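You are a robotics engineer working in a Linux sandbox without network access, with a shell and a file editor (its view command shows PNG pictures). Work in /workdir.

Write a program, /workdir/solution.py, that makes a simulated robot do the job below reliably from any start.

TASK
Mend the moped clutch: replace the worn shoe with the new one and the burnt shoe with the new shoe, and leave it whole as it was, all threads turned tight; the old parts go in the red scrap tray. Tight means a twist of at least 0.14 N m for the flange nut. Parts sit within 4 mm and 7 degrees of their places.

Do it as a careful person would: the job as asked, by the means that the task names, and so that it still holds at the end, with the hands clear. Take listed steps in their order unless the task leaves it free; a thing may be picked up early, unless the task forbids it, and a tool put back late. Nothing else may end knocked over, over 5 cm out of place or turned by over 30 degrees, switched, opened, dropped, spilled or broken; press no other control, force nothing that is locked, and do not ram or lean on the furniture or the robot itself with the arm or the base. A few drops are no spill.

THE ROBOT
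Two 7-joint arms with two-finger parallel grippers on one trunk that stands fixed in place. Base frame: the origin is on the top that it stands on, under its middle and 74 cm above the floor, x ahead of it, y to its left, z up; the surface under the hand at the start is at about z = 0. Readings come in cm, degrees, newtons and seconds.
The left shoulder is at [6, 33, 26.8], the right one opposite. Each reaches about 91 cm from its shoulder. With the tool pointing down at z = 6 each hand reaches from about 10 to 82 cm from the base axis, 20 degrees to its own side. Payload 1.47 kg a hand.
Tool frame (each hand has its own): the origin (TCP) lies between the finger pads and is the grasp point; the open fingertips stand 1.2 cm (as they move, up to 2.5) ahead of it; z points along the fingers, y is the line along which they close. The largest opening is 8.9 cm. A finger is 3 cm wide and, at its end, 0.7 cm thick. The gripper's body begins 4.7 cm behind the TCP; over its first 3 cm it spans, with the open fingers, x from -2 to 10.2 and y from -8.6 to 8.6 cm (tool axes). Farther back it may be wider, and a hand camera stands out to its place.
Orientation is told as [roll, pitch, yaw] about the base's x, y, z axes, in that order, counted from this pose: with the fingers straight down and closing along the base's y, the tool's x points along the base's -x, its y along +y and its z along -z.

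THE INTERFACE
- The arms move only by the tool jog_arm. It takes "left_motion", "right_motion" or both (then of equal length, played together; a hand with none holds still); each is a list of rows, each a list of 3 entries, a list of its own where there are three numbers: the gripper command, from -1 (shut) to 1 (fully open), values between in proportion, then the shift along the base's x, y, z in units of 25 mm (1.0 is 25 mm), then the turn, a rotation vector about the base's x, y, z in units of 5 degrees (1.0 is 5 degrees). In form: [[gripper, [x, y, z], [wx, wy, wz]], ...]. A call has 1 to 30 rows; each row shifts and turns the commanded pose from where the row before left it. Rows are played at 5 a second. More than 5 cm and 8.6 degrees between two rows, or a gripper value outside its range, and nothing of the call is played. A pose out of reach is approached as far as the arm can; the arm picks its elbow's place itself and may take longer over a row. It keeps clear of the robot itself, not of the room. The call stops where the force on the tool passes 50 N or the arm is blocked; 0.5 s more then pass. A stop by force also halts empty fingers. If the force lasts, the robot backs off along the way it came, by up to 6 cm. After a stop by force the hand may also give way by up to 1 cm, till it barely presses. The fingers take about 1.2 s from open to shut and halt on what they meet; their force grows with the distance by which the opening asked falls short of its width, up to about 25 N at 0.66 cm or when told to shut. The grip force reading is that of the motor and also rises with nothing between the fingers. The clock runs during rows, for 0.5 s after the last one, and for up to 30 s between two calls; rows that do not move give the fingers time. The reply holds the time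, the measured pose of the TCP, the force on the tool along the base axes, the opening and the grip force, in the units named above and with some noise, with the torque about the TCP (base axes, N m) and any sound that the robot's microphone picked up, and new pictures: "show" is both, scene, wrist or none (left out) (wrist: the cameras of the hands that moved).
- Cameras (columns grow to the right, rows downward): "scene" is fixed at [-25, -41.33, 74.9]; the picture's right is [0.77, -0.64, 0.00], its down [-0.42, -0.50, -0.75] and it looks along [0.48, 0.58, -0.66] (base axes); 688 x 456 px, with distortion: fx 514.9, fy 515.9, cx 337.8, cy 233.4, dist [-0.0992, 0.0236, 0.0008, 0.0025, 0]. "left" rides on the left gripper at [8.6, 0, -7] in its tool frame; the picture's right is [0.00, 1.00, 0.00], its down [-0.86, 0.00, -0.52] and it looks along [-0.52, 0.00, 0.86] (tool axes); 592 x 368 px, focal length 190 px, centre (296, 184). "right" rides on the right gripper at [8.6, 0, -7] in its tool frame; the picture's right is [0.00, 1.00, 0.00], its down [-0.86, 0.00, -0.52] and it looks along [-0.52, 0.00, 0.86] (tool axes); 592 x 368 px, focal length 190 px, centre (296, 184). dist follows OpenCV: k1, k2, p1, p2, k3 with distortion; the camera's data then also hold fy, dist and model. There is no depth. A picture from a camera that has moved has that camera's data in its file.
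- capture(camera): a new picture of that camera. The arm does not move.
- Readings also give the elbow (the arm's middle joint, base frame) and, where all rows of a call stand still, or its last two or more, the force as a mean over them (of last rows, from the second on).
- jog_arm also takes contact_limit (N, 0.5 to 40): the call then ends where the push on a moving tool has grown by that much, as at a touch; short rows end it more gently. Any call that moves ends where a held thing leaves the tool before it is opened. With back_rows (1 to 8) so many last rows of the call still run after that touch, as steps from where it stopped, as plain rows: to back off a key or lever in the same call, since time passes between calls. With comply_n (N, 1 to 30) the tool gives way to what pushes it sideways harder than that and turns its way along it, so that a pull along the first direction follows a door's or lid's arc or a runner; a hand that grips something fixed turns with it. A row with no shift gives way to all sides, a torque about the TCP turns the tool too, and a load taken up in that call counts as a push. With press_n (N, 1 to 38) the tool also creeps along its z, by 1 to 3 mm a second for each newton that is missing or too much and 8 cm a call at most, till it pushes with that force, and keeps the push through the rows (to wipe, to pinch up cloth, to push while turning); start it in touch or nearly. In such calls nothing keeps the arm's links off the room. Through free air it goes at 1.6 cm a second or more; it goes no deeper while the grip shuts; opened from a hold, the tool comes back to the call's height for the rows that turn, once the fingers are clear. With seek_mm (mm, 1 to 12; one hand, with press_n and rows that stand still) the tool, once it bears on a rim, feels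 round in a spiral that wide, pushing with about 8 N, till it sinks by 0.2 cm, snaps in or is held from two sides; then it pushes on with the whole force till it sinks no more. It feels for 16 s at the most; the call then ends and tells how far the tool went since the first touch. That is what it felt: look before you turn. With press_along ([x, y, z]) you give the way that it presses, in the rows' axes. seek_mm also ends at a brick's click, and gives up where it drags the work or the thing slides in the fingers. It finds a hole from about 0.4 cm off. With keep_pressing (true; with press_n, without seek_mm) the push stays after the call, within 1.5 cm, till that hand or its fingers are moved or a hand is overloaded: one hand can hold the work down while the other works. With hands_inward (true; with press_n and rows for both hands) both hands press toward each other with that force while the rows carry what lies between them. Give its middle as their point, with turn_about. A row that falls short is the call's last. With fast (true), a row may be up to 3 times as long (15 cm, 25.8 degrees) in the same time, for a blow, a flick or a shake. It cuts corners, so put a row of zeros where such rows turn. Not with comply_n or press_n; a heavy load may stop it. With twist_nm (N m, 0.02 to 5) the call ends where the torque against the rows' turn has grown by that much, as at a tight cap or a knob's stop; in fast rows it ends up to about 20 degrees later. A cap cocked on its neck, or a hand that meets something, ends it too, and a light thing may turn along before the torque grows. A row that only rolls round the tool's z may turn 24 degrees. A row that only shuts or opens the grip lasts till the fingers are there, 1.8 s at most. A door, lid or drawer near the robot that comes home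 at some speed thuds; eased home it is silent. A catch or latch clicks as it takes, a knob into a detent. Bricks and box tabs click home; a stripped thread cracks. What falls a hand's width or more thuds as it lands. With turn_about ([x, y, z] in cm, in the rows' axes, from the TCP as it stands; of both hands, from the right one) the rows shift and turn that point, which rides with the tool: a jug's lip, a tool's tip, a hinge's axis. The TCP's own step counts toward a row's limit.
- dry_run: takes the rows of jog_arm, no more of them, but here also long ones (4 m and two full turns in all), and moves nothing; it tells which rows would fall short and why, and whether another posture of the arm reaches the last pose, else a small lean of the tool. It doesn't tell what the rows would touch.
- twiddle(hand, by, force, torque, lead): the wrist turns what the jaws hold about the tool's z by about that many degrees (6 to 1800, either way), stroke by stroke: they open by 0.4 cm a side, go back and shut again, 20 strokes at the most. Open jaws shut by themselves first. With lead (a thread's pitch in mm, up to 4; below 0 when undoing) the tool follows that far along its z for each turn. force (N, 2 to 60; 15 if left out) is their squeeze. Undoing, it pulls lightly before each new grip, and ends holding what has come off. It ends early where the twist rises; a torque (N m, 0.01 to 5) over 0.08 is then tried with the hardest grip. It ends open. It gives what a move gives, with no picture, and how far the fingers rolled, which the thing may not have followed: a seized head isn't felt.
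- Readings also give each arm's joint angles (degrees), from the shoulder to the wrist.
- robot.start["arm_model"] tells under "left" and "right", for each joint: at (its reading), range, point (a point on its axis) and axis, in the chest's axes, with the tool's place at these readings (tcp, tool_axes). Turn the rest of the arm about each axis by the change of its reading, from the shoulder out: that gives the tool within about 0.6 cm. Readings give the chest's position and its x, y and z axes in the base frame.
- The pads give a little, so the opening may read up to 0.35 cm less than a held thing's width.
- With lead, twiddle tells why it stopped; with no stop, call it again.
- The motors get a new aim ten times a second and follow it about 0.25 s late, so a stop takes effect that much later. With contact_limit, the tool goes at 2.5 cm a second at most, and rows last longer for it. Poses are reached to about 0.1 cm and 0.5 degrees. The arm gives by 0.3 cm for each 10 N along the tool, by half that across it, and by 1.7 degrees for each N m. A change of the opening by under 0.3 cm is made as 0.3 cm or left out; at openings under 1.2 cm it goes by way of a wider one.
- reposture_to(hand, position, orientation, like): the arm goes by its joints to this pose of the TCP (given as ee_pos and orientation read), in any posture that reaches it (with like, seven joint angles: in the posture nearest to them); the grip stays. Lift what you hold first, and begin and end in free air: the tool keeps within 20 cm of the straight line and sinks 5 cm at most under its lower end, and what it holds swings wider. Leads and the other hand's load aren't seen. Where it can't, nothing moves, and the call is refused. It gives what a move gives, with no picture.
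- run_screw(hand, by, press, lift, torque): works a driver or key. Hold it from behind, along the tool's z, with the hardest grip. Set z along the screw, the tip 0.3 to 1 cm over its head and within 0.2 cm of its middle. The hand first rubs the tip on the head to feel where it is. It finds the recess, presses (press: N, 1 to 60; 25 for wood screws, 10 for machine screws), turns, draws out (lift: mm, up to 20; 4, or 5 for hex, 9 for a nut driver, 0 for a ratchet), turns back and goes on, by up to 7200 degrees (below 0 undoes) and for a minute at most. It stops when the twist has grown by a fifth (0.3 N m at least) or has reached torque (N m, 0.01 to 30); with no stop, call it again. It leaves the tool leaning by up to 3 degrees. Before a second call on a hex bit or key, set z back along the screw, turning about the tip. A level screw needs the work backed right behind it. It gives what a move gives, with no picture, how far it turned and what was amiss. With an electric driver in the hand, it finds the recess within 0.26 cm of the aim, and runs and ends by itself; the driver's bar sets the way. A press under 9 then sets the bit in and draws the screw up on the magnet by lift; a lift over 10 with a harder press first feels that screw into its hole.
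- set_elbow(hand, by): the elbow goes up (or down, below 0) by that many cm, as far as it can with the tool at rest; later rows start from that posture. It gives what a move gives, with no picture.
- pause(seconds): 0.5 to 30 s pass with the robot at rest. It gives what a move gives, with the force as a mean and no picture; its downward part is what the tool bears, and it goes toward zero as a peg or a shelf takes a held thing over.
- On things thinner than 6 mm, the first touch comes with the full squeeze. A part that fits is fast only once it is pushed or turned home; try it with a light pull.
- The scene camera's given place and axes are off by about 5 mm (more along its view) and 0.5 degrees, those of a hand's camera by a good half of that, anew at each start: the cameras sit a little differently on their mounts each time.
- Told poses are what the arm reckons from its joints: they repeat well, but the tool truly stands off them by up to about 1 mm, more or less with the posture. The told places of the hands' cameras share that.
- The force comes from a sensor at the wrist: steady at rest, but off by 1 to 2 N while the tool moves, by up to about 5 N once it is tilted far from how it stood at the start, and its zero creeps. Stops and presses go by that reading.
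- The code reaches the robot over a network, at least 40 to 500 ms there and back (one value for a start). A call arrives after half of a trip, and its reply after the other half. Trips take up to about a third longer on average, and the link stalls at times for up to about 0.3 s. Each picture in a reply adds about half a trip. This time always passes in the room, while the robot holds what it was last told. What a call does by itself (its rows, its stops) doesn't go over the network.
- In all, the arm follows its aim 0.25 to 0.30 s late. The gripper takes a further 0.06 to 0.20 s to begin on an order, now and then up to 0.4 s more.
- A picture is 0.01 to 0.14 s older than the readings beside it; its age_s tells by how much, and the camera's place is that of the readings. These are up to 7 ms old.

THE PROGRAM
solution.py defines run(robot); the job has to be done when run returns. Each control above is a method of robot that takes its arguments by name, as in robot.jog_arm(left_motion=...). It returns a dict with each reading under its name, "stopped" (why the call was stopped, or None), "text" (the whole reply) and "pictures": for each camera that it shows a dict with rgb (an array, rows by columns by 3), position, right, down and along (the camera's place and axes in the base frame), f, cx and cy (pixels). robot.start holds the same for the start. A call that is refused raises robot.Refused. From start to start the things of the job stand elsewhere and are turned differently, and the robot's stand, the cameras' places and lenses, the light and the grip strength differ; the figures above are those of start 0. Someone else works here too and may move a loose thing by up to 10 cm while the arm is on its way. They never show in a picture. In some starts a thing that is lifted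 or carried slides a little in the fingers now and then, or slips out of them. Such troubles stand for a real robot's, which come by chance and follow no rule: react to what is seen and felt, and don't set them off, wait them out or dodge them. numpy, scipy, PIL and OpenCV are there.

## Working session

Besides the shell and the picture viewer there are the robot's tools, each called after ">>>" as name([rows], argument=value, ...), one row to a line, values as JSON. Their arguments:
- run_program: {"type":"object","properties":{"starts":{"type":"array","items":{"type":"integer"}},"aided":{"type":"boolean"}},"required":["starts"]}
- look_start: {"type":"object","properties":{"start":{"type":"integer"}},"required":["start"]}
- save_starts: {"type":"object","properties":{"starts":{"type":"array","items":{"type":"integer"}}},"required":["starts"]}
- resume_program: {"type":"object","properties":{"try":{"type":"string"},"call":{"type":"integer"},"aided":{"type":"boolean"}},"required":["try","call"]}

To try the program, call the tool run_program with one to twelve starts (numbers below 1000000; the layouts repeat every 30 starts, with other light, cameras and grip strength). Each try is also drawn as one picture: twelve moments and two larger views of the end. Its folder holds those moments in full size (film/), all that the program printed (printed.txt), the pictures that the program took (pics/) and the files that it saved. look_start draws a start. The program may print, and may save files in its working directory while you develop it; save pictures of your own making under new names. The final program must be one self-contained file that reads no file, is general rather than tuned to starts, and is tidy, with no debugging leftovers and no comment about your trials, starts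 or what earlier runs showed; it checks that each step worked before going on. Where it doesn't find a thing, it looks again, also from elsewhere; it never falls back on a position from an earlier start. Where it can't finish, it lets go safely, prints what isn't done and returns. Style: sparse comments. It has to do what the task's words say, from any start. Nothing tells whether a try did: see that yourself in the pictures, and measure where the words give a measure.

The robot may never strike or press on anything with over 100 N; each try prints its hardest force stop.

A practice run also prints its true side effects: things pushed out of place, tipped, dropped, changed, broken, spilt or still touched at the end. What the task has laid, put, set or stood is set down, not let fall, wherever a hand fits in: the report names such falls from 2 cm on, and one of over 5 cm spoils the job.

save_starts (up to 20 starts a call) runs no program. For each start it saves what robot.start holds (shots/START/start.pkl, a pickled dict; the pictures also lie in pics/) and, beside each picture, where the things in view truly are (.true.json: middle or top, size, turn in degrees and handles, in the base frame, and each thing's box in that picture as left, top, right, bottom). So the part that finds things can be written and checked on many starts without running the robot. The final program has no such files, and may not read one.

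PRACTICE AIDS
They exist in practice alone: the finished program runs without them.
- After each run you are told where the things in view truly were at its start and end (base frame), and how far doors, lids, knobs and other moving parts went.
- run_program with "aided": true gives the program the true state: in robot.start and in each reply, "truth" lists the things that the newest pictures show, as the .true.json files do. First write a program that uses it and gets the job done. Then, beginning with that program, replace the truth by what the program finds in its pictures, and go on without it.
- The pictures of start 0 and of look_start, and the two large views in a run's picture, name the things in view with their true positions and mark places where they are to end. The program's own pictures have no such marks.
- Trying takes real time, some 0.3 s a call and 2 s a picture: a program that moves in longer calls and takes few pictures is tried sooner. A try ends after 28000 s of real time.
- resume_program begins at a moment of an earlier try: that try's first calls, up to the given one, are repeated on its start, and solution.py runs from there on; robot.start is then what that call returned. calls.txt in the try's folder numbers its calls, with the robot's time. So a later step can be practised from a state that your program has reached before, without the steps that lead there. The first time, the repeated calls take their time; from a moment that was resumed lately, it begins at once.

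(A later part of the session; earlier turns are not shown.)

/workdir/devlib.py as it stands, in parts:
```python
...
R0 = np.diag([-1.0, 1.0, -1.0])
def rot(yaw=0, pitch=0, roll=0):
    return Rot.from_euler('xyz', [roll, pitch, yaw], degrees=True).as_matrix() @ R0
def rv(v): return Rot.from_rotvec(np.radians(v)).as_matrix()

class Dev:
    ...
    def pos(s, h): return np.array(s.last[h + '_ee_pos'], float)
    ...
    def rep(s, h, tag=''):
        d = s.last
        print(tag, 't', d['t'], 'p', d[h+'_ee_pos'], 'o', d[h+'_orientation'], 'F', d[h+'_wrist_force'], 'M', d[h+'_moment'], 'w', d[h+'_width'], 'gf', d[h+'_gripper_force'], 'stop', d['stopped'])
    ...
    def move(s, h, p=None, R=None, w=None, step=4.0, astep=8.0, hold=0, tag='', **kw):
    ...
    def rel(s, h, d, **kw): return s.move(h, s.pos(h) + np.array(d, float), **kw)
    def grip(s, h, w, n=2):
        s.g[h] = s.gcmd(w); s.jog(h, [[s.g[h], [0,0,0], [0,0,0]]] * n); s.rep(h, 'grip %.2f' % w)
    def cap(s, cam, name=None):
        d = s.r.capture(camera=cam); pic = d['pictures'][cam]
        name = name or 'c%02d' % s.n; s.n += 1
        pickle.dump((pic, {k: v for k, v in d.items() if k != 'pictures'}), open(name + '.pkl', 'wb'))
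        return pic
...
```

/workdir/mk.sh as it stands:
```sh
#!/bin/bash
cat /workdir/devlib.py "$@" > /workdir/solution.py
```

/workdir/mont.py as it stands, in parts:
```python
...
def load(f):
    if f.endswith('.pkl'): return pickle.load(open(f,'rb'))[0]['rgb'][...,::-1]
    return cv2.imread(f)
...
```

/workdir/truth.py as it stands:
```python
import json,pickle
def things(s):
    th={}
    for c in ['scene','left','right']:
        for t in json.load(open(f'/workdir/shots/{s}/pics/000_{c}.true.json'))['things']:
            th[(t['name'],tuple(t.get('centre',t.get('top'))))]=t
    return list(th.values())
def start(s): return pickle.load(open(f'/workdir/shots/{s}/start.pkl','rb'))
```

View /workdir/v/m.png

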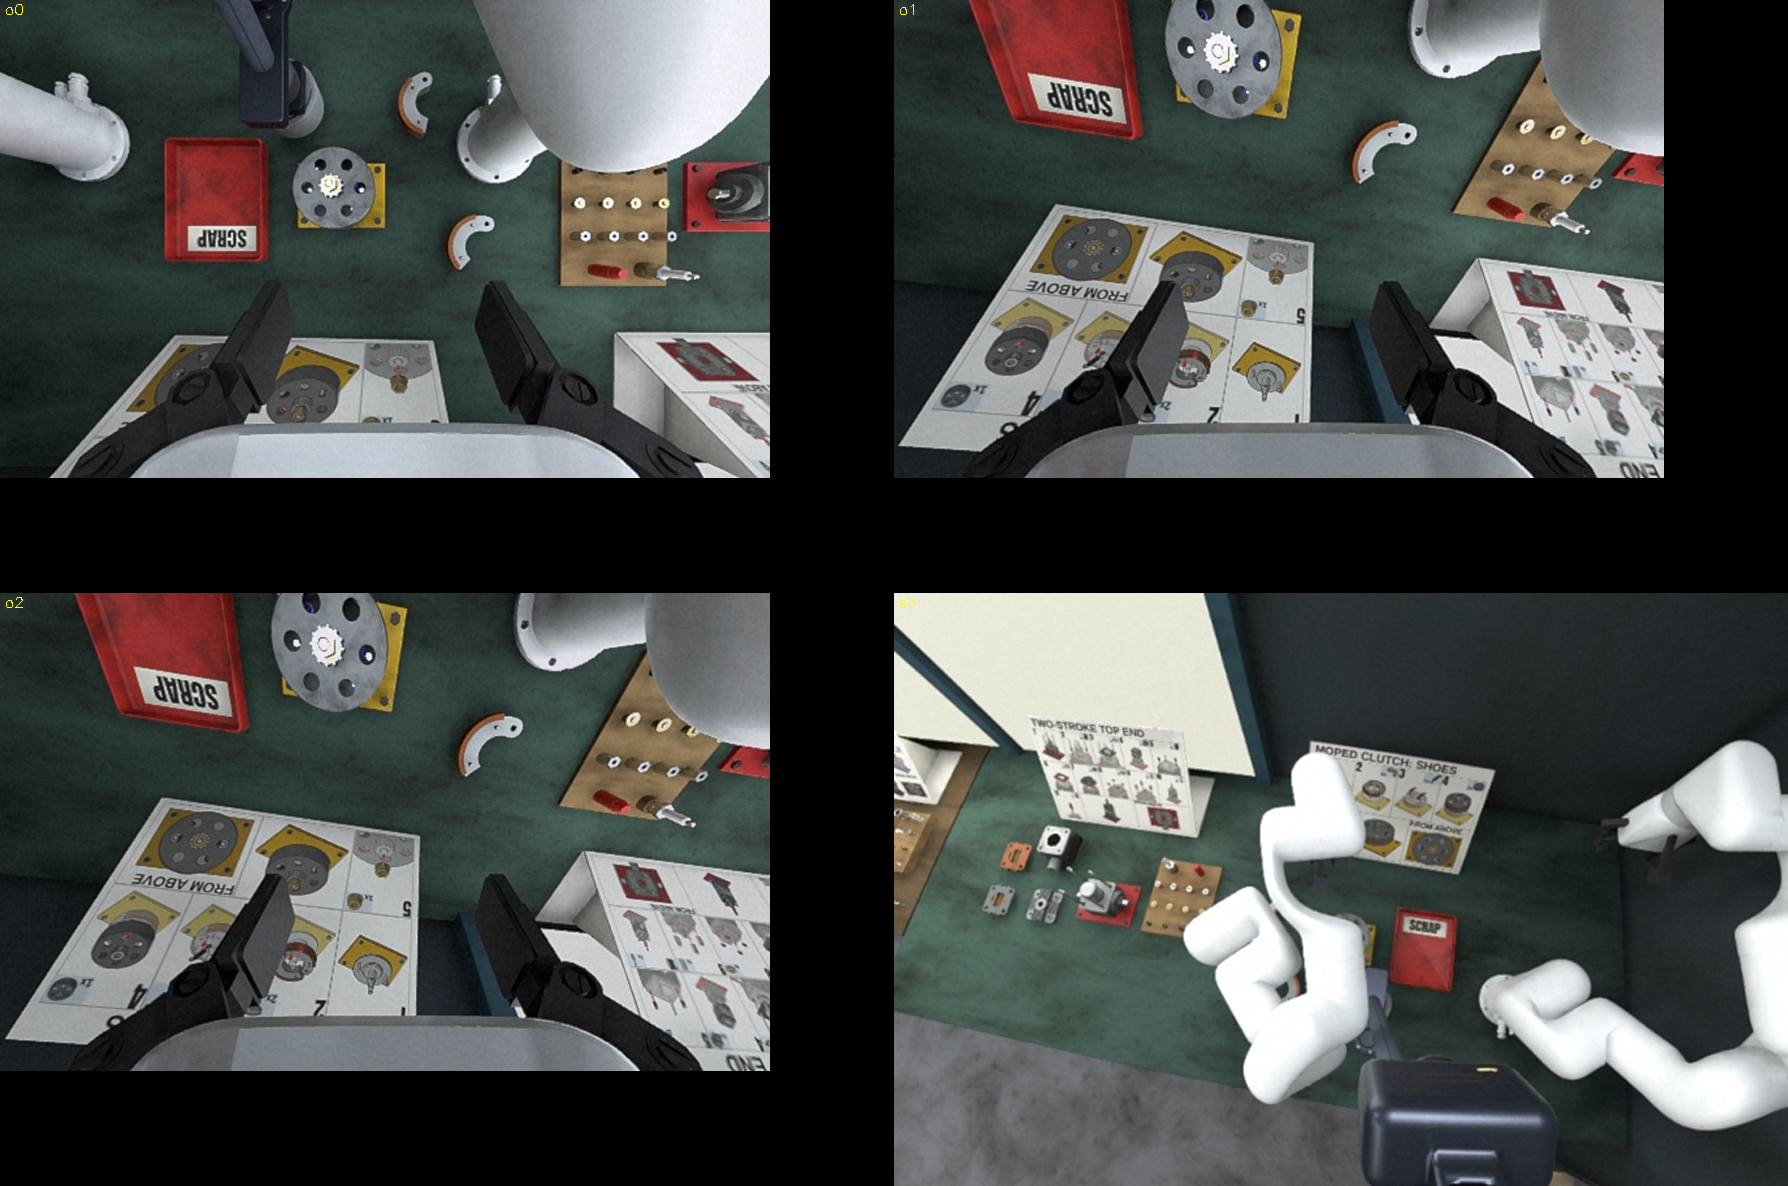

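```bash
cd /workdir; python3 -c "
import pickle
for n in ['o0','o1','o2']:
    d=pickle.load(open('runs/012_start7/%s.pkl'%n,'rb'))[1]; print(d['text'][:900]); print()
from truth import *
for s in [7,18,26,24,5]: print(start(s)['left_ee_pos'],start(s)['left_joint angles'],start(s)['left_elbow'])
"; head -5 runs/012_start7/printed.txt
```

```text
taken

taken

taken

[37.84, 51.71, 34.74] [-35.5, -21.1, 4.1, 118.2, 1.5, 82.8, 148.2] [1.6, 29.41, 56.0]
[44.39, 47.41, 33.7] [-66.0, -17.9, 38.5, 112.9, 11.2, 81.4, 149.4] [6.9, 26.99, 55.99]
[35.62, 53.29, 32.92] [-44.1, -23.7, 7.7, 123.2, 3.2, 80.2, 142.4] [1.51, 27.58, 55.7]
[33.3, 38.5, 37.75] [-54.8, -44.0, 25.6, 124.1, 17.6, 96.6, 146.4] [-1.91, 17.8, 51.21]
[47.87, 36.4, 29.97] [-52.9, -16.2, 42.7, 117.1, 11.3, 75.2, 165.7] [6.11, 27.29, 55.99]
move  t 3.2 p [32.98, -42.07, 35.88] o [0.1, 0.0, 0.0] F [0.4, 0.2, 0.2] M [-0.03, 0.06, 0.0] w 8.87 gf 0.1 stop None
move  t 6.1 p [25.02, 14.95, 30.05] o [0.3, 31.0, 0.3] F [-0.4, 0.1, 0.2] M [-0.02, -0.05, 0.01] w 8.87 gf 0.1 stop None
move  t 7.7 p [25.01, 15.03, 30.06] o [-0.1, -0.2, -0.3] F [0.2, 0.3, 0.2] M [-0.05, 0.04, 0.0] w 8.87 gf 0.1 stop None
move  t 8.8 p [25.02, 15.05, 29.47] o [-0.2, -0.1, 8.7] F [0.0, 0.4, 0.1] M [-0.06, -0.01, 0.01] w 8.87 gf 0.1 stop None
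move  t 9.8 p [25.01, 15.05, 29.48] o [-0.2, -0.1, 8.6] F [0.1, 0.4, 0.0] M [-0.06, 0.01, 0.0] w 8.87 gf 0.0 stop None
```

View /workdir/runs/012_start7/film.png

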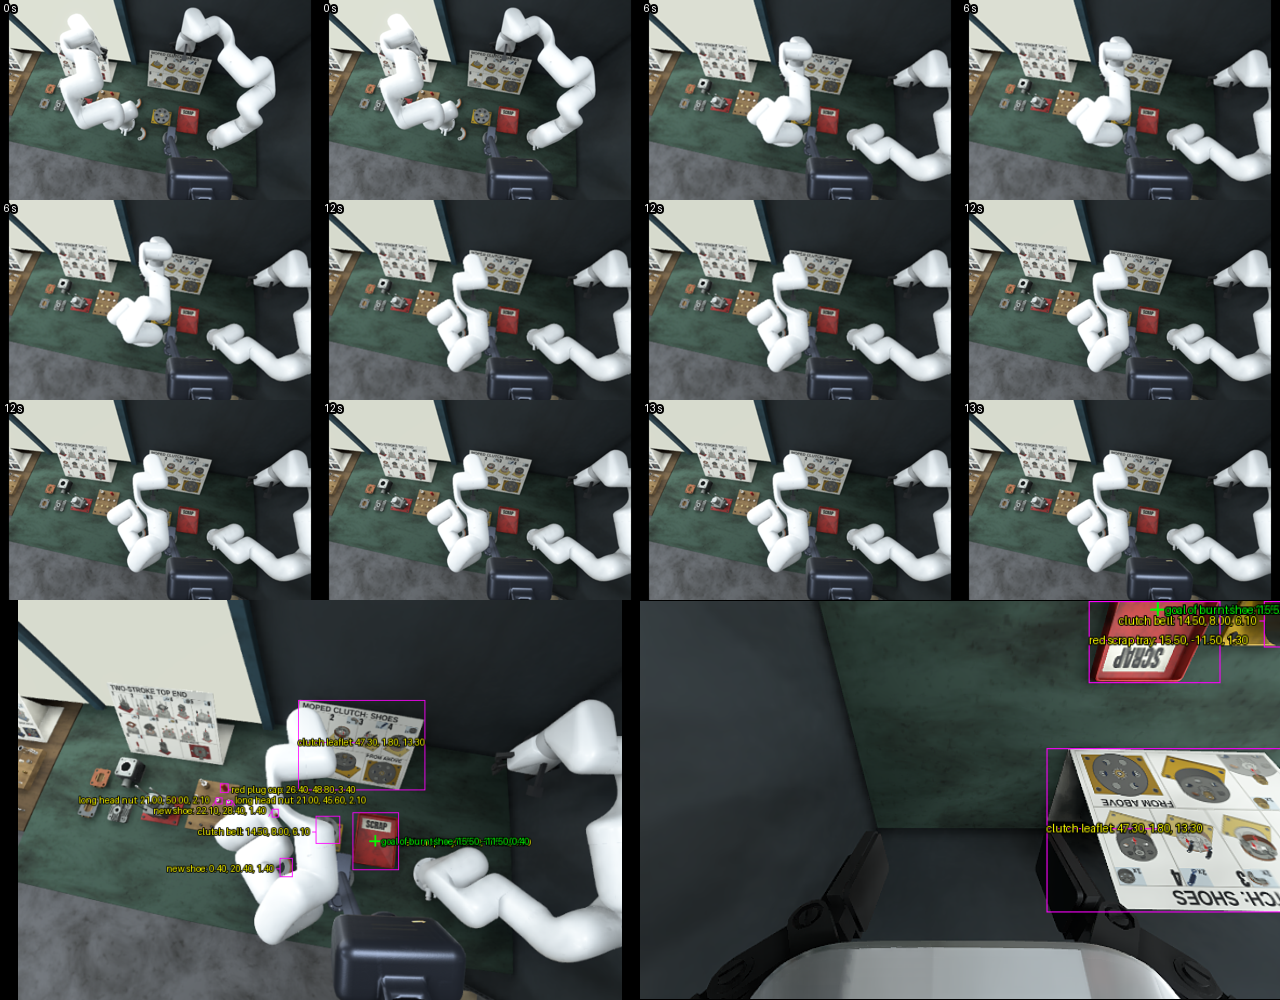

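```bash
cd /workdir; cat >> devlib.py <<'E'

class Kin:
    def __init__(s, start, h):
        m = start['arm_model'][h]; o = np.array(start['chest position'])
        s.at = np.array(m['at']); s.pt = np.array(m['point']) + o; s.ax = np.array(m['axis'])
        s.ax /= np.linalg.norm(s.ax, axis=1)[:, None]
        s.tcp = np.array(m['tcp']) + o; s.R = np.array(m['tool_axes']).T; s.range = np.array(m['range'])
        s.sg = s.ax[0, 2]
    def fk(s, q):
        R, t = np.eye(3), np.zeros(3); pts = []; axs = []
        for i in range(7):
            pts.append(R @ s.pt[i] + t); axs.append(R @ s.ax[i])
            Q = rv(s.ax[i] * (q[i] - s.at[i])); t = t + R @ (s.pt[i] - Q @ s.pt[i]); R = R @ Q
        return R @ s.tcp + t, R @ s.R, np.array(pts), np.array(axs)
    def ik(s, p, R, j7=None):
        az = np.degrees(np.arctan2(p[1] - s.pt[0, 1], p[0] - s.pt[0, 0]))
        q = np.array([s.sg * az, -15, 0, 130, 0, 60, 0.0])
        _, R1, _, ax = s.fk(q)
        a = np.degrees(np.arctan2(np.cross(R1[:, 0], R[:, 0]) @ ax[6], R1[:, 0] @ R[:, 0])); q[6] = a
        free = [0, 1, 3, 4, 5, 6]
        for _ in range(60):
            p1, R1, pts, ax = s.fk(q)
            e = np.r_[p - p1, 20 * Rot.from_matrix(R @ R1.T).as_rotvec()]
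            if np.linalg.norm(e) < 1e-3: break
            J = np.c_[np.cross(ax, p1 - pts), 20 * ax].T[:, free]
            q[free] += np.clip(np.degrees(np.linalg.solve(J.T @ J + 0.1 * np.eye(6), J.T @ e)), -15, 15)
        return q, np.linalg.norm(e)
def euler(R): return [float(v) for v in Rot.from_matrix(R @ R0).as_euler('xyz', degrees=True)]
E
python3 -c "
from devlib import *; from truth import *
np.set_printoptions(precision=1,suppress=True)
for h in ['left','right']:
  K=Kin(start(7),h)
  for p,y in [((0.4,20.4,2.7),0),((0.4,20.4,12),0),((1.1,11.2,2.7),0),((14.5,3,8),0),((14.5,13,12),90),((30,-26,4),0),((25,15,30),90),((18.8,40.4,2.7),0),((48,18,2.7),0),((38,-36,36),0)]:
    q,e=K.ik(np.array(p),rot(y)); print(h,p,y,q,round(e,3),K.fk(q)[2][3],K.fk(q)[2][5])
"
cat > e10.py <<'E'

def run(robot):
    D = Dev(robot)
    K = {h: Kin(robot.start, h) for h in ['left', 'right']}
    def post(h, p, R):
        q, e = K[h].ik(np.array(p, float), R)
        try:
            D.last = robot.reposture_to(hand=h, position=list(map(float, p)), orientation=euler(R), like=[float(v) for v in q])
        except robot.Refused as ex: print('REFUSED', ex)
        D.rep(h, 'post'); print(q.round(1), D.last[h + '_joint angles'])
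    post('right', [38, -38, 36], rot(180))
    post('left', [28, 15, 25], rot(150))
    D.grip('left', 4); D.grip('right', 4)
    def dry(h, p, yaw, top=14):
        q, e = K[h].ik(np.array(p, float), rot(yaw))
        q0 = D.last[h + '_joint angles']
        y0 = D.last[h + '_orientation'][2]
        dyaw = (yaw - y0 + 180) % 360 - 180
        az0 = K[h].sg * q0[0]; az1 = K[h].sg * q[0]
        want = -K[h].sg * (q[6] - q0[6]) + az1 - az0
        dyaw += 360 * round((want - dyaw) / 360)
        d = np.array(p) - D.pos(h); z1 = top - D.pos(h)[2]
        rows = [[D.g[h], [d[0] / 2.5 / 3, d[1] / 2.5 / 3, z1 / 2.5 / 3], [0, 0, dyaw / 15]]] * 3 + [[D.g[h], [0, 0, (d[2] - z1) / 2.5], [0, 0, 0]]]
        t = robot.dry_run(**{h + '_motion': rows})['text']
        if t.startswith('every'): return 'O'
        if 'another posture' in t: return 'p'
        if 'with the tool turned' in t: return 't'
        return '.'
    pts = [(0.4, 20.4, 2.7), (3.8, 21.6, 2.7), (2.8, 16.5, 2.7), (1.1, 11.2, 2.7), (6, 12.9, 2.7), (6.1, 17.9, 2.7), (9.8, 17, 2.7), (13, 21.6, 2.7), (16.3, 25.6, 2.7), (18.8, 40.4, 2.7), (22, 28, 2.7), (12.2, 8.5, 2.7), (14.5, 3, 8), (14.5, 3, 12), (14.5, -2, 12), (9.3, 6.7, 6.2), (9.3, 1.7, 6.2), (12, -18, 4), (30, -28, 4)]
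    for p in pts:
        print('MAP left', p, ''.join(dry('left', p, y) for y in range(0, 360, 20)))
    post('left', [38, 45, 36], rot(180))
    post('right', [28, -10, 25], rot(200))
    for p in pts:
        print('MAP right', p, ''.join(dry('right', p, y) for y in range(0, 360, 20)))
E
./mk.sh e10.py
```

```text
left (0.4, 20.4, 2.7) 0 [114.  -71.7   0.  197.2  -0.   54.5 -66. ] 0.0 [16.7 56.9 41. ] [ 3.5 27.3 27.4]
left (0.4, 20.4, 12) 0 [114.  -85.7   0.  184.4  -0.   81.3 -66. ] 0.0 [17.8 59.3 34.2] [ 3.5 27.3 36.7]
left (1.1, 11.2, 2.7) 0 [102.7 -20.8   0.  178.3   0.   22.5 -77.3] 0.0 [ 7.2 38.4 56.1] [ 2.8 18.6 27.4]
left (14.5, 3, 8) 0 [  74.2  -14.5    0.   159.9    0.    34.6 -105.8] 0.0 [ 5.4 35.2 56.5] [12.4 10.3 32.7]
left (14.5, 13, 12) 90 [ 67.  -47.9   0.  173.5  -0.   54.4 -23. ] 0.0 [-1.1 49.8 50.3] [11.5 20.  36.7]
left (30, -26, 4) 0 [  67.9   44.9    0.    83.4   -0.    51.7 -112.1] 0.0 [15.2 10.4 43.8] [ 27.1 -19.   28.7]
left (25, 15, 30) 90 [ 43.5 -43.6   0.  141.4  -0.   82.2 -46.5] 0.0 [-5.9 44.3 51.6] [19.5 20.2 54.7]
left (18.8, 40.4, 2.7) 0 [-30.1 -58.3   0.  194.3  -0.   43.9 149.9] 0.0 [-13.2  21.9  46.7] [12.2 36.6 27.4]
left (48, 18, 2.7) 0 [  19.7   16.6    0.   134.     0.    29.5 -160.3] 0.0 [18.6 28.5 53.4] [40.8 20.6 27.4]
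left (38, -36, 36) 0 [ 48.9 104.6   0.   10.   24.  178.5 -90.4] 56.964 [23.8 12.6 14.3] [ 46.4 -13.3   7.1]
right (0.4, 20.4, 2.7) 0 [ 96.   29.5   0.  112.7   0.   37.7 -84. ] 0.0 [  4.  -14.1  49.7] [ 1.2 12.8 27.4]
right (0.4, 20.4, 12) 0 [ 96.   19.7   0.  110.1   0.   50.2 -84. ] 0.0 [  4.5 -18.3  52.6] [ 1.2 12.8 36.7]
right (1.1, 11.2, 2.7) 0 [ 96.4  16.4   0.  134.2   0.   29.4 -83.7] 0.0 [  4.5 -19.7  53.4] [ 1.9  3.7 27.4]
right (14.5, 3, 8) 0 [  76.7   -3.4    0.   148.6    0.    34.8 -103.3] 0.0 [  6.8 -29.6  56.4] [12.8 -4.4 32.7]
right (14.5, 13, 12) 90 [ 79.6   8.    0.  126.4   0.   45.6 169.6] 0.0 [  7.7 -23.9  55.1] [13.1  5.5 36.7]
right (30, -26, 4) 0 [  16.3  -18.5    0.   173.1    0.    25.5 -163.7] 0.0 [  1.9 -34.2  56.3] [ 22.7 -28.1  28.7]
right (25, 15, 30) 90 [ 68.4   7.2   0.   96.4   0.   76.4 158.4] 0.0 [  9.3 -24.7  55.2] [22.2  7.9 54.7]
right (18.8, 40.4, 2.7) 0 [ 80.1  69.7   0.   25.2   0.   71.6 -99.9] 3.494 [11.  -4.1 32.1] [17.  30.1 36.9]
right (48, 18, 2.7) 0 [  50.5   51.2    0.    74.5    0.    54.3 -129.5] 0.001 [ 22.6 -12.8  41.1] [43.2 12.1 27.4]
right (38, -36, 36) 0 [ -5.3 -30.    0.  123.1   0.   86.9 174.6] 0.001 [ -4.  -32.1  54.8] [ 30.4 -35.3  60.7]
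```

>>> run_program(starts=[7], aided=true)

```text
start 7: the program ran to its end; ended at 93 s after 690 calls; force stops 0; side effects: none; picture: runs/013_start7/film.png
truly, at the start (base frame, cm): new shoe middle [0.4, 20.4, 1.4], turned -164.0 degrees; new shoe middle [22.1, 28.4, 1.4], turned 166.0 degrees; clutch bell middle [14.5, 8.0, 6.1], turned -90.0 degrees; flange nut middle [14.5, 8.0, 9.3], turned -90.0 degrees; worn shoe middle [16.4, 7.8, 4.9], turned -90.0 degrees; burnt shoe middle [12.6, 8.2, 4.9], turned 90.0 degrees; red scrap tray top [15.5, -11.5, 0.4], turned -90.0 degrees; clutch leaflet middle [47.3, 1.8, 13.3], turned -91.0 degrees; red plug cap middle [26.4, 48.8, 3.4], turned -90.0 degrees; new spark plug middle [26.4, 56.6, 4.7], turned -90.0 degrees; engine leaflet middle [46.4, 74.0, 13.3], turned -90.0 degrees; long head nut middle [21.0, 50.0, 2.1], turned -90.0 degrees; long head nut middle [21.0, 54.4, 2.1], turned -90.0 degrees; long head nut middle [21.0, 45.6, 2.1], turned -90.0 degrees; long head nut middle [21.0, 58.8, 2.1], turned -90.0 degrees; wooden peg board middle [18.8, 52.2, 1.2], turned -90.0 degrees
truly, at the end (base frame, cm): new shoe middle [0.4, 20.4, 1.4], turned -164.0 degrees; new shoe middle [22.1, 28.4, 1.4], turned 166.0 degrees; blue shoe spring middle [14.3, 5.3, 5.9], turned 175.0 degrees; clutch bell middle [14.5, 8.0, 6.1], turned -90.0 degrees; flange nut middle [14.5, 8.0, 9.3], turned -90.0 degrees; worn shoe middle [16.4, 7.8, 4.9], turned -90.0 degrees; burnt shoe middle [12.6, 8.2, 4.9], turned 90.0 degrees; red scrap tray top [15.5, -11.5, 0.4], turned -90.0 degrees; red scrap tray middle [15.5, -11.5, 1.3], turned -90.0 degrees; clutch leaflet middle [47.3, 1.8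, 13.3], turned -91.0 degrees; red plug cap middle [26.4, 48.8, 3.4], turned -90.0 degrees; new spark plug middle [26.4, 56.6, 4.7], turned -90.0 degrees; long head nut middle [21.0, 45.6, 2.1], turned -90.0 degrees; long head nut middle [21.0, 50.0, 2.1], turned -90.0 degrees; long head nut middle [21.0, 54.4, 2.1], turned -90.0 degrees; long head nut middle [21.0, 58.8, 2.1], turned -90.0 degrees
149.8] F [-0.1, 0.2, 0.2] M [-0.03, 0.0, 0.0] w 8.87 gf 0.0 stop None
[ 39.3 -38.5   0.  146.7  -0.   71.8   9.3] [39.6, -38.4, -0.2, 146.6, -0.2, 71.9, 9.3]
grip 4.00 t 8.5 p [27.97, 14.98, 25.0] o [-0.1, -0.1, 149.8] F [0.0, 0.3, 0.1] M [-0.05, 0.0, 0.0] w 4.01 gf 0.2 stop None
grip 4.00 t 10.4 p [37.98, -37.97, 35.98] o [0.2, 0.1, 179.9] F [0.2, 0.1, 0.1] M [-0.02, 0.03, 0.0] w 4.01 gf 0.1 stop None
MAP left (0.4, 20.4, 2.7) tpppppptttpttttptt
MAP left (3.8, 21.6, 2.7) ttttttttttttt.tttt
MAP left (2.8, 16.5, 2.7) pppppppppppppttppp
MAP left (1.1, 11.2, 2.7) OOOpttOOOOOOOOOOOO
MAP left (6, 12.9, 2.7) OOOOOOOOOOOOOpOOOO
MAP left (6.1, 17.9, 2.7) ppppppppppppptttpp
MAP left (9.8, 17, 2.7) ppppppppppppppttpp
MAP left (13, 21.6, 2.7) tttpppppptttpptttp
MAP left (16.3, 25.6, 2.7) tttttpppppttttpttt
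MAP left (18.8, 40.4, 2.7) ttttppttpppppppttp
MAP left (22, 28, 2.7) tppppppppppppppptt
MAP left (12.2, 8.5, 2.7) OOOOOOOOOOOOOOOOOO
MAP left (14.5, 3, 8) OOOOOOOOOOOOOOOOOO
MAP left (14.5, 3, 12) OOOOOOOOOOOOOOOOOO
MAP left (14.5, -2, 12) OOOOOOOOOOOOOOOOOO
MAP left (9.3, 6.7, 6.2) OOtOOOOOOOOOOOOOOO
MAP left (9.3, 1.7, 6.2) ttOOOOOOOOOOOOOOOO
MAP left (12, -18, 4) tttttttttttttttttt
MAP left (30, -28, 4) OOOOOOOOOOOOOOOOOO
post t 52.0 p [37.98, 45.07, 36.06] o [-0.1, 0.1, -179.8] F [0.2, 0.1, -0.4] M [-0.02, 0.02, 0.0] w 4.01 gf 0.1 stop None
[-20.6 -26.1   0.  120.2  -0.   85.9 -20.6] [-21.0, -26.1, 0.3, 120.2, 0.1, 85.8, -20.6]
post t 53.9 p [27.97, -9.95, 24.97] o [0.3, 0.0, -160.0] F [0.6, 0.1, 0.0] M [0.0, 0.1, 0.0] w 4.01 gf 0.1 stop None
[ 46.3 -30.9   0.  141.8   0.   69.1  26.3] [44.9, -30.8, 1.4, 141.7, 0.5, 69.2, 25.9]
MAP right (0.4, 20.4, 2.7) tttttttttttttttttt
MAP right (3.8, 21.6, 2.7) ttttttttttttt.tttt
MAP right (2.8, 16.5, 2.7) pppppppppppppttppp
MAP right (1.1, 11.2, 2.7) OOOpttOOOOOOOOOOOO
MAP right (6, 12.9, 2.7) OOOOOOOOOOOOpppOOO
MAP right (6.1, 17.9, 2.7) tttttttttttttttttt
MAP right (9.8, 17, 2.7) tttttttttttttttttt
MAP right (13, 21.6, 2.7) tttttttttttttttttt
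MAP right (16.3, 25.6, 2.7) tttttttttttttttttt
MAP right (18.8, 40.4, 2.7) ....t...t.tttt....
MAP right (22, 28, 2.7) tppOOOOOOOOOOOOOtt
MAP right (12.2, 8.5, 2.7) OOOOpOOOOOOOOOOOOO
MAP right (14.5, 3, 8) OOOOOOOOOOOOOOOOOO
MAP right (14.5, 3, 12) OOOOOOOOOOOOOOOOOO
MAP right (14.5, -2, 12) OOOOOOOOOOOOOOOOOO
MAP right (9.3, 6.7, 6.2) OOtOOOOOOOOOOOOOOO
MAP right (9.3, 1.7, 6.2) ttOOOOOOOOOOOOOOOO
MAP right (12, -18, 4) pppttppppppppppppp
MAP right (30, -28, 4) OOOOOOOOOOOOOOOOOO
```

```bash
cd /workdir; L=$(ls -d runs/* | tail -1); cut -c1-170 $L/printed.txt
```

```text
post t 3.4 p [37.95, -38.0, 35.98] o [0.2, 0.1, 179.8] F [0.1, 0.1, 0.2] M [-0.02, 0.02, 0.0] w 8.87 gf 0.0 stop None
[ -8.9 -29.5   0.  122.8   0.   86.7  -8.9] [-8.7, -29.7, -0.1, 122.9, -0.2, 86.6, -8.5]
post t 6.9 p [27.97, 14.98, 25.01] o [-0.1, -0.1, 149.8] F [-0.1, 0.2, 0.2] M [-0.03, 0.0, 0.0] w 8.87 gf 0.0 stop None
[ 39.3 -38.5   0.  146.7  -0.   71.8   9.3] [39.6, -38.4, -0.2, 146.6, -0.2, 71.9, 9.3]
grip 4.00 t 8.5 p [27.97, 14.98, 25.0] o [-0.1, -0.1, 149.8] F [0.0, 0.3, 0.1] M [-0.05, 0.0, 0.0] w 4.01 gf 0.2 stop None
grip 4.00 t 10.4 p [37.98, -37.97, 35.98] o [0.2, 0.1, 179.9] F [0.2, 0.1, 0.1] M [-0.02, 0.03, 0.0] w 4.01 gf 0.1 stop None
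MAP left (0.4, 20.4, 2.7) tpppppptttpttttptt
MAP left (3.8, 21.6, 2.7) ttttttttttttt.tttt
MAP left (2.8, 16.5, 2.7) pppppppppppppttppp
MAP left (1.1, 11.2, 2.7) OOOpttOOOOOOOOOOOO
MAP left (6, 12.9, 2.7) OOOOOOOOOOOOOpOOOO
MAP left (6.1, 17.9, 2.7) ppppppppppppptttpp
MAP left (9.8, 17, 2.7) ppppppppppppppttpp
MAP left (13, 21.6, 2.7) tttpppppptttpptttp
MAP left (16.3, 25.6, 2.7) tttttpppppttttpttt
MAP left (18.8, 40.4, 2.7) ttttppttpppppppttp
MAP left (22, 28, 2.7) tppppppppppppppptt
MAP left (12.2, 8.5, 2.7) OOOOOOOOOOOOOOOOOO
MAP left (14.5, 3, 8) OOOOOOOOOOOOOOOOOO
MAP left (14.5, 3, 12) OOOOOOOOOOOOOOOOOO
MAP left (14.5, -2, 12) OOOOOOOOOOOOOOOOOO
MAP left (9.3, 6.7, 6.2) OOtOOOOOOOOOOOOOOO
MAP left (9.3, 1.7, 6.2) ttOOOOOOOOOOOOOOOO
MAP left (12, -18, 4) tttttttttttttttttt
MAP left (30, -28, 4) OOOOOOOOOOOOOOOOOO
post t 52.0 p [37.98, 45.07, 36.06] o [-0.1, 0.1, -179.8] F [0.2, 0.1, -0.4] M [-0.02, 0.02, 0.0] w 4.01 gf 0.1 stop None
[-20.6 -26.1   0.  120.2  -0.   85.9 -20.6] [-21.0, -26.1, 0.3, 120.2, 0.1, 85.8, -20.6]
post t 53.9 p [27.97, -9.95, 24.97] o [0.3, 0.0, -160.0] F [0.6, 0.1, 0.0] M [0.0, 0.1, 0.0] w 4.01 gf 0.1 stop None
[ 46.3 -30.9   0.  141.8   0.   69.1  26.3] [44.9, -30.8, 1.4, 141.7, 0.5, 69.2, 25.9]
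MAP right (0.4, 20.4, 2.7) tttttttttttttttttt
MAP right (3.8, 21.6, 2.7) ttttttttttttt.tttt
MAP right (2.8, 16.5, 2.7) pppppppppppppttppp
MAP right (1.1, 11.2, 2.7) OOOpttOOOOOOOOOOOO
MAP right (6, 12.9, 2.7) OOOOOOOOOOOOpppOOO
MAP right (6.1, 17.9, 2.7) tttttttttttttttttt
MAP right (9.8, 17, 2.7) tttttttttttttttttt
MAP right (13, 21.6, 2.7) tttttttttttttttttt
MAP right (16.3, 25.6, 2.7) tttttttttttttttttt
MAP right (18.8, 40.4, 2.7) ....t...t.tttt....
MAP right (22, 28, 2.7) tppOOOOOOOOOOOOOtt
MAP right (12.2, 8.5, 2.7) OOOOpOOOOOOOOOOOOO
MAP right (14.5, 3, 8) OOOOOOOOOOOOOOOOOO
MAP right (14.5, 3, 12) OOOOOOOOOOOOOOOOOO
MAP right (14.5, -2, 12) OOOOOOOOOOOOOOOOOO
MAP right (9.3, 6.7, 6.2) OOtOOOOOOOOOOOOOOO
MAP right (9.3, 1.7, 6.2) ttOOOOOOOOOOOOOOOO
MAP right (12, -18, 4) pppttppppppppppppp
MAP right (30, -28, 4) OOOOOOOOOOOOOOOOOO
```

```bash
cd /workdir; cat >> devlib.py <<'E'

def post(D, h, p, R):
    if not hasattr(D, 'K'): D.K = {k: Kin(D.r.start, k) for k in ['left', 'right']}
    q, e = D.K[h].ik(np.array(p, float), R)
    try:
        D.last = D.r.reposture_to(hand=h, position=list(map(float, p)), orientation=euler(R), like=[float(v) for v in q])
    except D.r.Refused as ex: print('REFUSED', ex)
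    D.rep(h, 'post')
def rz(a): return rv([0, 0, a])
E
cat > e11.py <<'E'

def run(robot):
    D = Dev(robot); h = 'left'
    post(D, 'right', [38, -38, 36], rot(180))
    post(D, h, [30, 15, 25], rot(150))
    D.last = robot.capture(camera='scene')
    T = D.last['truth'] + robot.start['truth']
    C = np.array([t for t in T if t['name'] == 'clutch bell'][0]['centre'][:2])
    S = [t for t in T if t['name'] == 'new shoe']
    S.sort(key=lambda t: -np.hypot(t['centre'][0] - 6, t['centre'][1] - 33))
    t = S[0]; a = t['yaw']
    O = np.array([*t['centre'][:2], 0]) - rz(a) @ [0.2, 1.9, 0]
    g = O + rz(a + 75) @ [3.55, 0, 0]
    yaw = a + 75 + 90
    if -130 < (yaw + 180) % 360 - 180 < 10 or abs((yaw % 360) - 180) < 40: yaw += 180
    post(D, h, [g[0], g[1], 14], rot(yaw)); D.cap(h, 'n0')
    D.move(h, [g[0], g[1], 6], rot(yaw)); D.cap(h, 'n1')
    D.move(h, [g[0], g[1], 6], rot(yaw), w=4.6, hold=3)
    D.move(h, [g[0], g[1], 2.75], rot(yaw), step=0.4, contact_limit=5); D.cap(h, 'n2')
    D.grip(h, 0, 3)
    def state(tag):
        d = robot.capture(camera=h); D.last = d
        c = [t for t in d['truth'] if t['name'] == 'new shoe']
        if not c: print('S', tag, 'not seen'); return
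        t = min(c, key=lambda t: np.linalg.norm(np.array(t['centre']) - D.pos(h)))
        print('S', tag, d['t'], (D.R(h).T @ (np.array(t['centre']) - D.pos(h))).round(2), round((t['yaw'] - d['left_orientation'][2]) % 360, 1), t['tilt'], d['left_width'], t['centre'])
    state('grip')
    for k in range(4):
        D.move(h, [g[0], g[1], 14]); state('up')
        if k == 0: D.cap(h, 'n3')
        D.move(h, [g[0] + (4 if g[0] < 25 else -4), g[1] - 15, 15]); state('side')
        D.move(h, [g[0], g[1], 14]); state('back')
        if D.last['left_width'] < 1: break
        D.move(h, [g[0], g[1], 3.8]); state('down')
        D.move(h, [g[0], g[1], 2], step=0.2, contact_limit=3)
        D.grip(h, 4.6); D.move(h, [g[0], g[1], 2.75]); D.grip(h, 0); state('regrip')
    D.grip(h, 4.6); D.rel(h, [0, 0, 8])
E
./mk.sh e11.py
```

```text
(no output)
```

>>> run_program(starts=[1,2,3,4,6,8,9,12,15,16,20,21], aided=true)

```text
start 1: the program crashed; ended at 20 s after 12 calls; force stops 0; side effects: clutch new0 is still touched; picture: runs/014_start1/film.png
truly, at the start (base frame, cm): new shoe middle [38.5, 12.4, 1.4], turned 123.0 degrees; new shoe middle [11.7, 16.3, 1.4], turned 147.0 degrees; blue shoe spring middle [29.7, 5.7, 5.9], turned 175.0 degrees; blue shoe spring middle [29.3, 0.3, 5.9], turned 175.0 degrees; clutch bell middle [29.5, 3.0, 6.1], turned -90.0 degrees; flange nut middle [29.5, 3.0, 9.3], turned -90.0 degrees; worn shoe middle [31.4, 2.8, 4.9], turned -90.0 degrees; burnt shoe middle [27.6, 3.2, 4.9], turned 90.0 degrees; red scrap tray top [30.5, -16.5, 0.4], turned -90.0 degrees; clutch leaflet middle [56.0, 11.1, 13.3], turned -92.0 degrees; red plug cap middle [41.4, 43.8, 3.4], turned -90.0 degrees; long head nut middle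 [36.0, 40.6, 2.1], turned -90.0 degrees; thick washer middle [30.8, 40.6, 2.1], turned -90.0 degrees; long head nut middle [36.0, 45.0, 2.1], turned -90.0 degrees; red scrap tray middle [30.5, -16.5, 1.3], turned -90.0 degrees; thick washer middle [30.8, 45.0, 2.1], turned -90.0 degrees
truly, at the end (base frame, cm): new shoe middle [38.5, 12.4, 1.4], turned 122.0 degrees; new shoe middle [11.7, 16.3, 1.4], turned 147.0 degrees; blue shoe spring middle [29.7, 5.7, 5.9], turned 175.0 degrees; blue shoe spring middle [29.3, 0.3, 5.9], turned 175.0 degrees; clutch bell middle [29.5, 3.0, 6.1], turned -90.0 degrees; flange nut middle [29.5, 3.0, 9.3], turned -90.0 degrees; worn shoe middle [31.4, 2.8, 4.9], turned -90.0 degrees; burnt shoe middle [27.6, 3.2, 4.9], turned 90.0 degrees; red scrap tray top [30.5, -16.5, 0.4], turned -90.0 degrees; clutch leaflet middle [56.0, 11.1, 13.3], turned -92.0 degrees; long head nut middle [36.0, 40.6, 2.1], turned -90.0 degrees; thick washer middle [30.8, 40.6, 2.1], turned -90.0 degrees; red scrap tray middle [30.5, -16.5, 1.3], turned -90.0 degrees; hollow dowel middle [25.6, 40.6, 1.6], turned -90.0 degrees; red plug cap middle [41.4, 43.8, 3.4], turned -90.0 degrees; long head nut middle [36.0, 45.0, 2.1], turned -90.0 degrees
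post t 3.5 p [38.01, -38.05, 35.98] o [-0.2, -0.1, -180.0] F [-0.1, 0.1, 0.2] M [-0.02, -0.01, 0.01] w 8.88 gf 0.2 stop None
post t 7.6 p [30.03, 15.0, 24.96] o [0.1, 0.0, 149.9] F [-0.2, 0.0, -0.1] M [0.02, -0.04, 0.0] w 8.88 gf 0.1 stop None
post t 9.9 p [36.84, 12.15, 14.01] o [0.2, 0.0, 107.8] F [-0.2, 0.0, 0.0] M [0.0, -0.02, 0.01] w 8.88 gf 0.0 stop None
move  t 11.8 p [36.82, 12.24, 6.01] o [-0.3, 0.0, 108.5] F [-0.2, -0.2, 0.0] M [0.02, -0.04, 0.0] w 8.88 gf 0.1 stop None
move  t 13.9 p [36.83, 12.13, 6.0] o [0.1, 0.2, 107.8] F [-0.2, 0.0, 0.0] M [0.01, -0.05, 0.0] w 4.59 gf 0.0 stop None
move  t 16.6 p [36.85, 12.13, 3.14] o [0.1, 0.1, 107.7] F [-0.5, 1.0, 2.0] M [0.0, 0.0, -0.02] w 4.59 gf 0.1 stop stopped in row 9 (left hand): the force on the tool changed by as much as was asked; the commanded pose now lies on the row's line, as far along as the tool got
grip 0.00 t 19.0 p [36.82, 12.15, 3.13] o [0.1, 0.1, 107.8] F [0.3, -0.6, 0.5] M [0.0, 0.02, 0.01] w 3.0 gf 27.7 stop None
Traceback (most recent call last):
  File "solution.py", line 109, in run
    state('grip')
    ~~~~~^^^^^^^^
  File "solution.py", line 107, in state
    t = min(c, key=lambda t: np.linalg.norm(np.array(t['centre']) - D.pos(h)))
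  File "solution.py", line 107, in <lambda>
    t = min(c, key=lambda t: np.linalg.norm(np.array(t['centre']) - D.pos(h)))
                                                                    ~~~~~^^^
  File "solution.py", line 15, in pos
    def pos(s, h): return np.array(s.last[h + '_ee_pos'], float)
                                   ~~~~~~^^^^^^^^^^^^^^^
KeyError: 'left_ee_pos'

start 2: the program crashed; ended at 18 s after 12 calls; force stops 0; side effects: clutch new1 is still touched; picture: runs/014_start2/film.png
truly, at the start (base frame, cm): new shoe middle [30.5, 12.8, 1.4], turned -3.0 degrees; new shoe middle [32.7, -0.1, 1.4], turned 47.0 degrees; blue shoe spring middle [19.7, 5.7, 5.9], turned 175.0 degrees; clutch bell middle [19.5, 3.0, 6.1], turned -90.0 degrees; flange nut middle [19.5, 3.0, 9.3], turned -90.0 degrees; worn shoe middle [21.4, 2.8, 4.9], turned -90.0 degrees; burnt shoe middle [17.6, 3.2, 4.9], turned 90.0 degrees; red scrap tray top [20.5, -16.5, 0.4], turned -90.0 degrees; clutch leaflet middle [51.1, 3.1, 13.3], turned -93.0 degrees; red plug cap middle [31.4, 43.8, 3.4], turned -90.0 degrees; red scrap tray middle [20.5, -16.5, 1.3], turned -90.0 degrees; long head nut middle [26.0, 40.6, 2.1], turned -90.0 degrees; long head nut middle [26.0, 45.0, 2.1], turned -90.0 degrees; new spark plug middle [31.4, 51.6, 4.7], turned -90.0 degrees; long head nut middle [26.0, 49.4, 2.1], turned -90.0 degrees; wooden peg board middle [23.8, 47.2, 1.2], turned -90.0 degrees
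truly, at the end (base frame, cm): new shoe middle [30.5, 12.8, 1.4], turned -3.0 degrees; new shoe middle [32.7, -0.1, 1.4], turned 46.0 degrees; clutch bell middle [19.5, 3.0, 6.1], turned -90.0 degrees; flange nut middle [19.5, 3.0, 9.3], turned -90.0 degrees; worn shoe middle [21.4, 2.8, 4.9], turned -90.0 degrees; burnt shoe middle [17.6, 3.2, 4.9], turned 90.0 degrees; red scrap tray top [20.5, -16.5, 0.4], turned -90.0 degrees; clutch leaflet middle [51.1, 3.1, 13.3], turned -93.0 degrees; red scrap tray middle [20.5, -16.5, 1.3], turned -90.0 degrees; long head nut middle [26.0, 40.6, 2.1], turned -90.0 degrees; red plug cap middle [31.4, 43.8, 3.4], turned -90.0 degrees
post t 3.5 p [37.95, -37.98, 36.03] o [-0.1, 0.0, 179.9] F [-0.2, 0.0, -0.4] M [0.0, -0.02, -0.01] w 8.88 gf 0.0 stop None
post t 7.1 p [30.01, 15.03, 24.97] o [0.1, 0.1, 149.9] F [0.0, 0.6, 0.3] M [-0.08, -0.01, 0.01] w 8.88 gf 0.0 stop None
post t 10.3 p [32.07, 1.44, 13.98] o [0.1, 0.0, 32.1] F [-0.1, 0.1, -0.2] M [-0.02, -0.01, 0.01] w 8.88 gf 0.0 stop None
move  t 11.7 p [32.03, 1.47, 6.04] o [0.1, 0.0, 32.2] F [-0.1, -0.2, 0.4] M [0.03, -0.01, 0.0] w 8.88 gf 0.2 stop None
move  t 13.4 p [32.07, 1.46, 6.0] o [-0.3, -0.1, 31.8] F [-0.4, 0.0, -0.2] M [0.0, -0.05, 0.0] w 4.64 gf 0.0 stop None
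move  t 15.9 p [32.12, 1.45, 2.71] o [0.3, 0.1, 31.7] F [0.0, 0.3, -0.2] M [-0.04, 0.0, 0.0] w 4.64 gf 0.1 stop None
grip 0.00 t 18.0 p [32.1, 1.47, 2.71] o [0.3, 0.1, 31.8] F [-0.6, 0.5, 1.2] M [-0.04, 0.12, -0.02] w 3.01 gf 28.7 stop None
Traceback (most recent call last):
  File "solution.py", line 109, in run
    state('grip')
    ~~~~~^^^^^^^^
  File "solution.py", line 107, in state
    t = min(c, key=lambda t: np.linalg.norm(np.array(t['centre']) - D.pos(h)))
  File "solution.py", line 107, in <lambda>
    t = min(c, key=lambda t: np.linalg.norm(np.array(t['centre']) - D.pos(h)))
                                                                    ~~~~~^^^
  File "solution.py", line 15, in pos
    def pos(s, h): return np.array(s.last[h + '_ee_pos'], float)
                                   ~~~~~~^^^^^^^^^^^^^^^
KeyError: 'left_ee_pos'

start 3: the program crashed; ended at 17 s after 12 calls; force stops 0; side effects: none; picture: runs/014_start3/film.png
truly, at the start (base frame, cm): new shoe middle [15.5, 18.9, 1.4], turned 130.0 degrees; new shoe middle [28.3, 6.7, 1.4], turned -69.0 degrees; blue shoe spring middle [14.7, 5.7, 5.9], turned 175.0 degrees; clutch bell middle [14.5, 3.0, 6.1], turned -90.0 degrees; flange nut middle [14.5, 3.0, 9.3], turned -90.0 degrees; worn shoe middle [16.4, 2.8, 4.9], turned -90.0 degrees; burnt shoe middle [12.6, 3.2, 4.9], turned 90.0 degrees; red scrap tray top [15.5, -16.5, 0.4], turned -90.0 degrees; clutch leaflet middle [47.4, 5.4, 13.3], turned -89.0 degrees; red scrap tray middle [15.5, -16.5, 1.3], turned -90.0 degrees; red plug cap middle [26.4, 43.8, 3.4], turned -90.0 degrees; long head nut middle [21.0, 40.6, 2.1], turned -90.0 degrees; thick washer middle [15.8, 40.6, 2.1], turned -90.0 degrees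; long head nut middle [21.0, 45.0, 2.1], turned -90.0 degrees
truly, at the end (base frame, cm): new shoe middle [15.5, 18.9, 1.4], turned 130.0 degrees; new shoe middle [26.6, 15.8, 1.4], turned -65.0 degrees; blue shoe spring middle [14.7, 5.7, 5.9], turned 175.0 degrees; clutch bell middle [14.5, 3.0, 6.1], turned -90.0 degrees; flange nut middle [14.5, 3.0, 9.3], turned -90.0 degrees; worn shoe middle [16.4, 2.8, 4.9], turned -90.0 degrees; burnt shoe middle [12.6, 3.2, 4.9], turned 90.0 degrees; red scrap tray top [15.5, -16.5, 0.4], turned -90.0 degrees; clutch leaflet middle [47.4, 5.4, 13.3], turned -89.0 degrees; red scrap tray middle [15.5, -16.5, 1.3], turned -90.0 degrees; long head nut middle [21.0, 40.6, 2.1], turned -90.0 degrees; thick washer middle [15.8, 40.6, 2.1], turned -90.0 degrees; red plug cap middle [26.4, 43.8, 3.4], turned -90.0 degrees; hollow dowel middle [10.6, 40.6, 1.6], turned -90.0 degrees; long head nut middle [21.0, 45.0, 2.1], turned -90.0 degrees; thick washer middle [15.8, 45.0, 2.1], turned -90.0 degrees
post t 3.4 p [37.96, -38.02, 35.98] o [0.0, -0.2, 179.9] F [0.1, 0.0, 0.1] M [-0.01, 0.01, 0.0] w 8.88 gf 0.1 stop None
post t 7.1 p [30.04, 15.0, 24.98] o [-0.2, -0.1, 150.3] F [0.2, 0.1, 0.3] M [-0.03, 0.02, 0.0] w 8.88 gf 0.1 stop None
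post t 9.0 p [29.98, 6.6, 13.95] o [-0.1, -0.3, 96.1] F [0.1, -0.4, 0.4] M [0.05, 0.03, 0.0] w 8.88 gf 0.1 stop None
move  t 10.4 p [29.99, 6.55, 6.01] o [0.2, 0.2, 95.7] F [-0.1, -0.1, 0.1] M [0.01, -0.02, -0.01] w 8.88 gf 0.1 stop None
move  t 12.1 p [29.99, 6.57, 6.0] o [0.0, 0.1, 96.2] F [0.0, -0.1, 0.0] M [0.01, 0.0, 0.0] w 4.55 gf 0.1 stop None
move  t 14.6 p [29.99, 6.58, 2.79] o [0.0, 0.1, 96.2] F [0.0, 0.0, 0.1] M [0.0, 0.0, 0.0] w 4.55 gf 0.1 stop None
grip 0.00 t 16.9 p [29.97, 6.61, 2.77] o [0.0, 0.1, 96.2] F [0.1, 0.0, 0.2] M [-0.01, 0.0, 0.0] w 0.0 gf 17.4 stop None
Traceback (most recent call last):
  File "solution.py", line 109, in run
    state('grip')
    ~~~~~^^^^^^^^
  File "solution.py", line 107, in state
    t = min(c, key=lambda t: np.linalg.norm(np.array(t['centre']) - D.pos(h)))
  File "solution.py", line 107, in <lambda>
    t = min(c, key=lambda t: np.linalg.norm(np.array(t['centre']) - D.pos(h)))
                                                                    ~~~~~^^^
  File "solution.py", line 15, in pos
    def pos(s, h): return np.array(s.last[h + '_ee_pos'], float)
                                   ~~~~~~^^^^^^^^^^^^^^^
KeyError: 'left_ee_pos'

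start 4: the program crashed; ended at 16 s after 12 calls; force stops 0; side effects: clutch new0 is still touched; picture: runs/014_start4/film.png
truly, at the start (base frame, cm): new shoe middle [34.9, 8.2, 1.4], turned -37.0 degrees; new shoe middle [16.3, 25.6, 1.4], turned -87.0 degrees; blue shoe spring middle [24.7, 10.7, 5.9], turned 175.0 degrees; blue shoe spring middle [24.3, 5.3, 5.9], turned 175.0 degrees; clutch bell middle [24.5, 8.0, 6.1], turned -90.0 degrees; flange nut middle [24.5, 8.0, 9.3], turned -90.0 degrees; worn shoe middle [26.4, 7.8, 4.9], turned -90.0 degrees; burnt shoe middle [22.5, 8.2, 4.9], turned 90.0 degrees; red scrap tray top [25.5, -11.5, 0.4], turned -90.0 degrees; clutch leaflet middle [55.4, -1.2, 13.3], turned -89.0 degrees; red scrap tray middle [25.5, -11.5, 1.3], turned -90.0 degrees; red plug cap middle [36.4, 48.8, 3.4], turned -90.0 degrees; long head nut middle [31.0, 45.6, 2.1], turned -90.0 degrees; thick washer middle [25.8, 45.6, 2.1], turned -90.0 degrees; long head nut middle [31.0, 50.0, 2.1], turned -90.0 degrees; hollow dowel middle [20.6, 45.6, 1.6], turned -90.0 degrees
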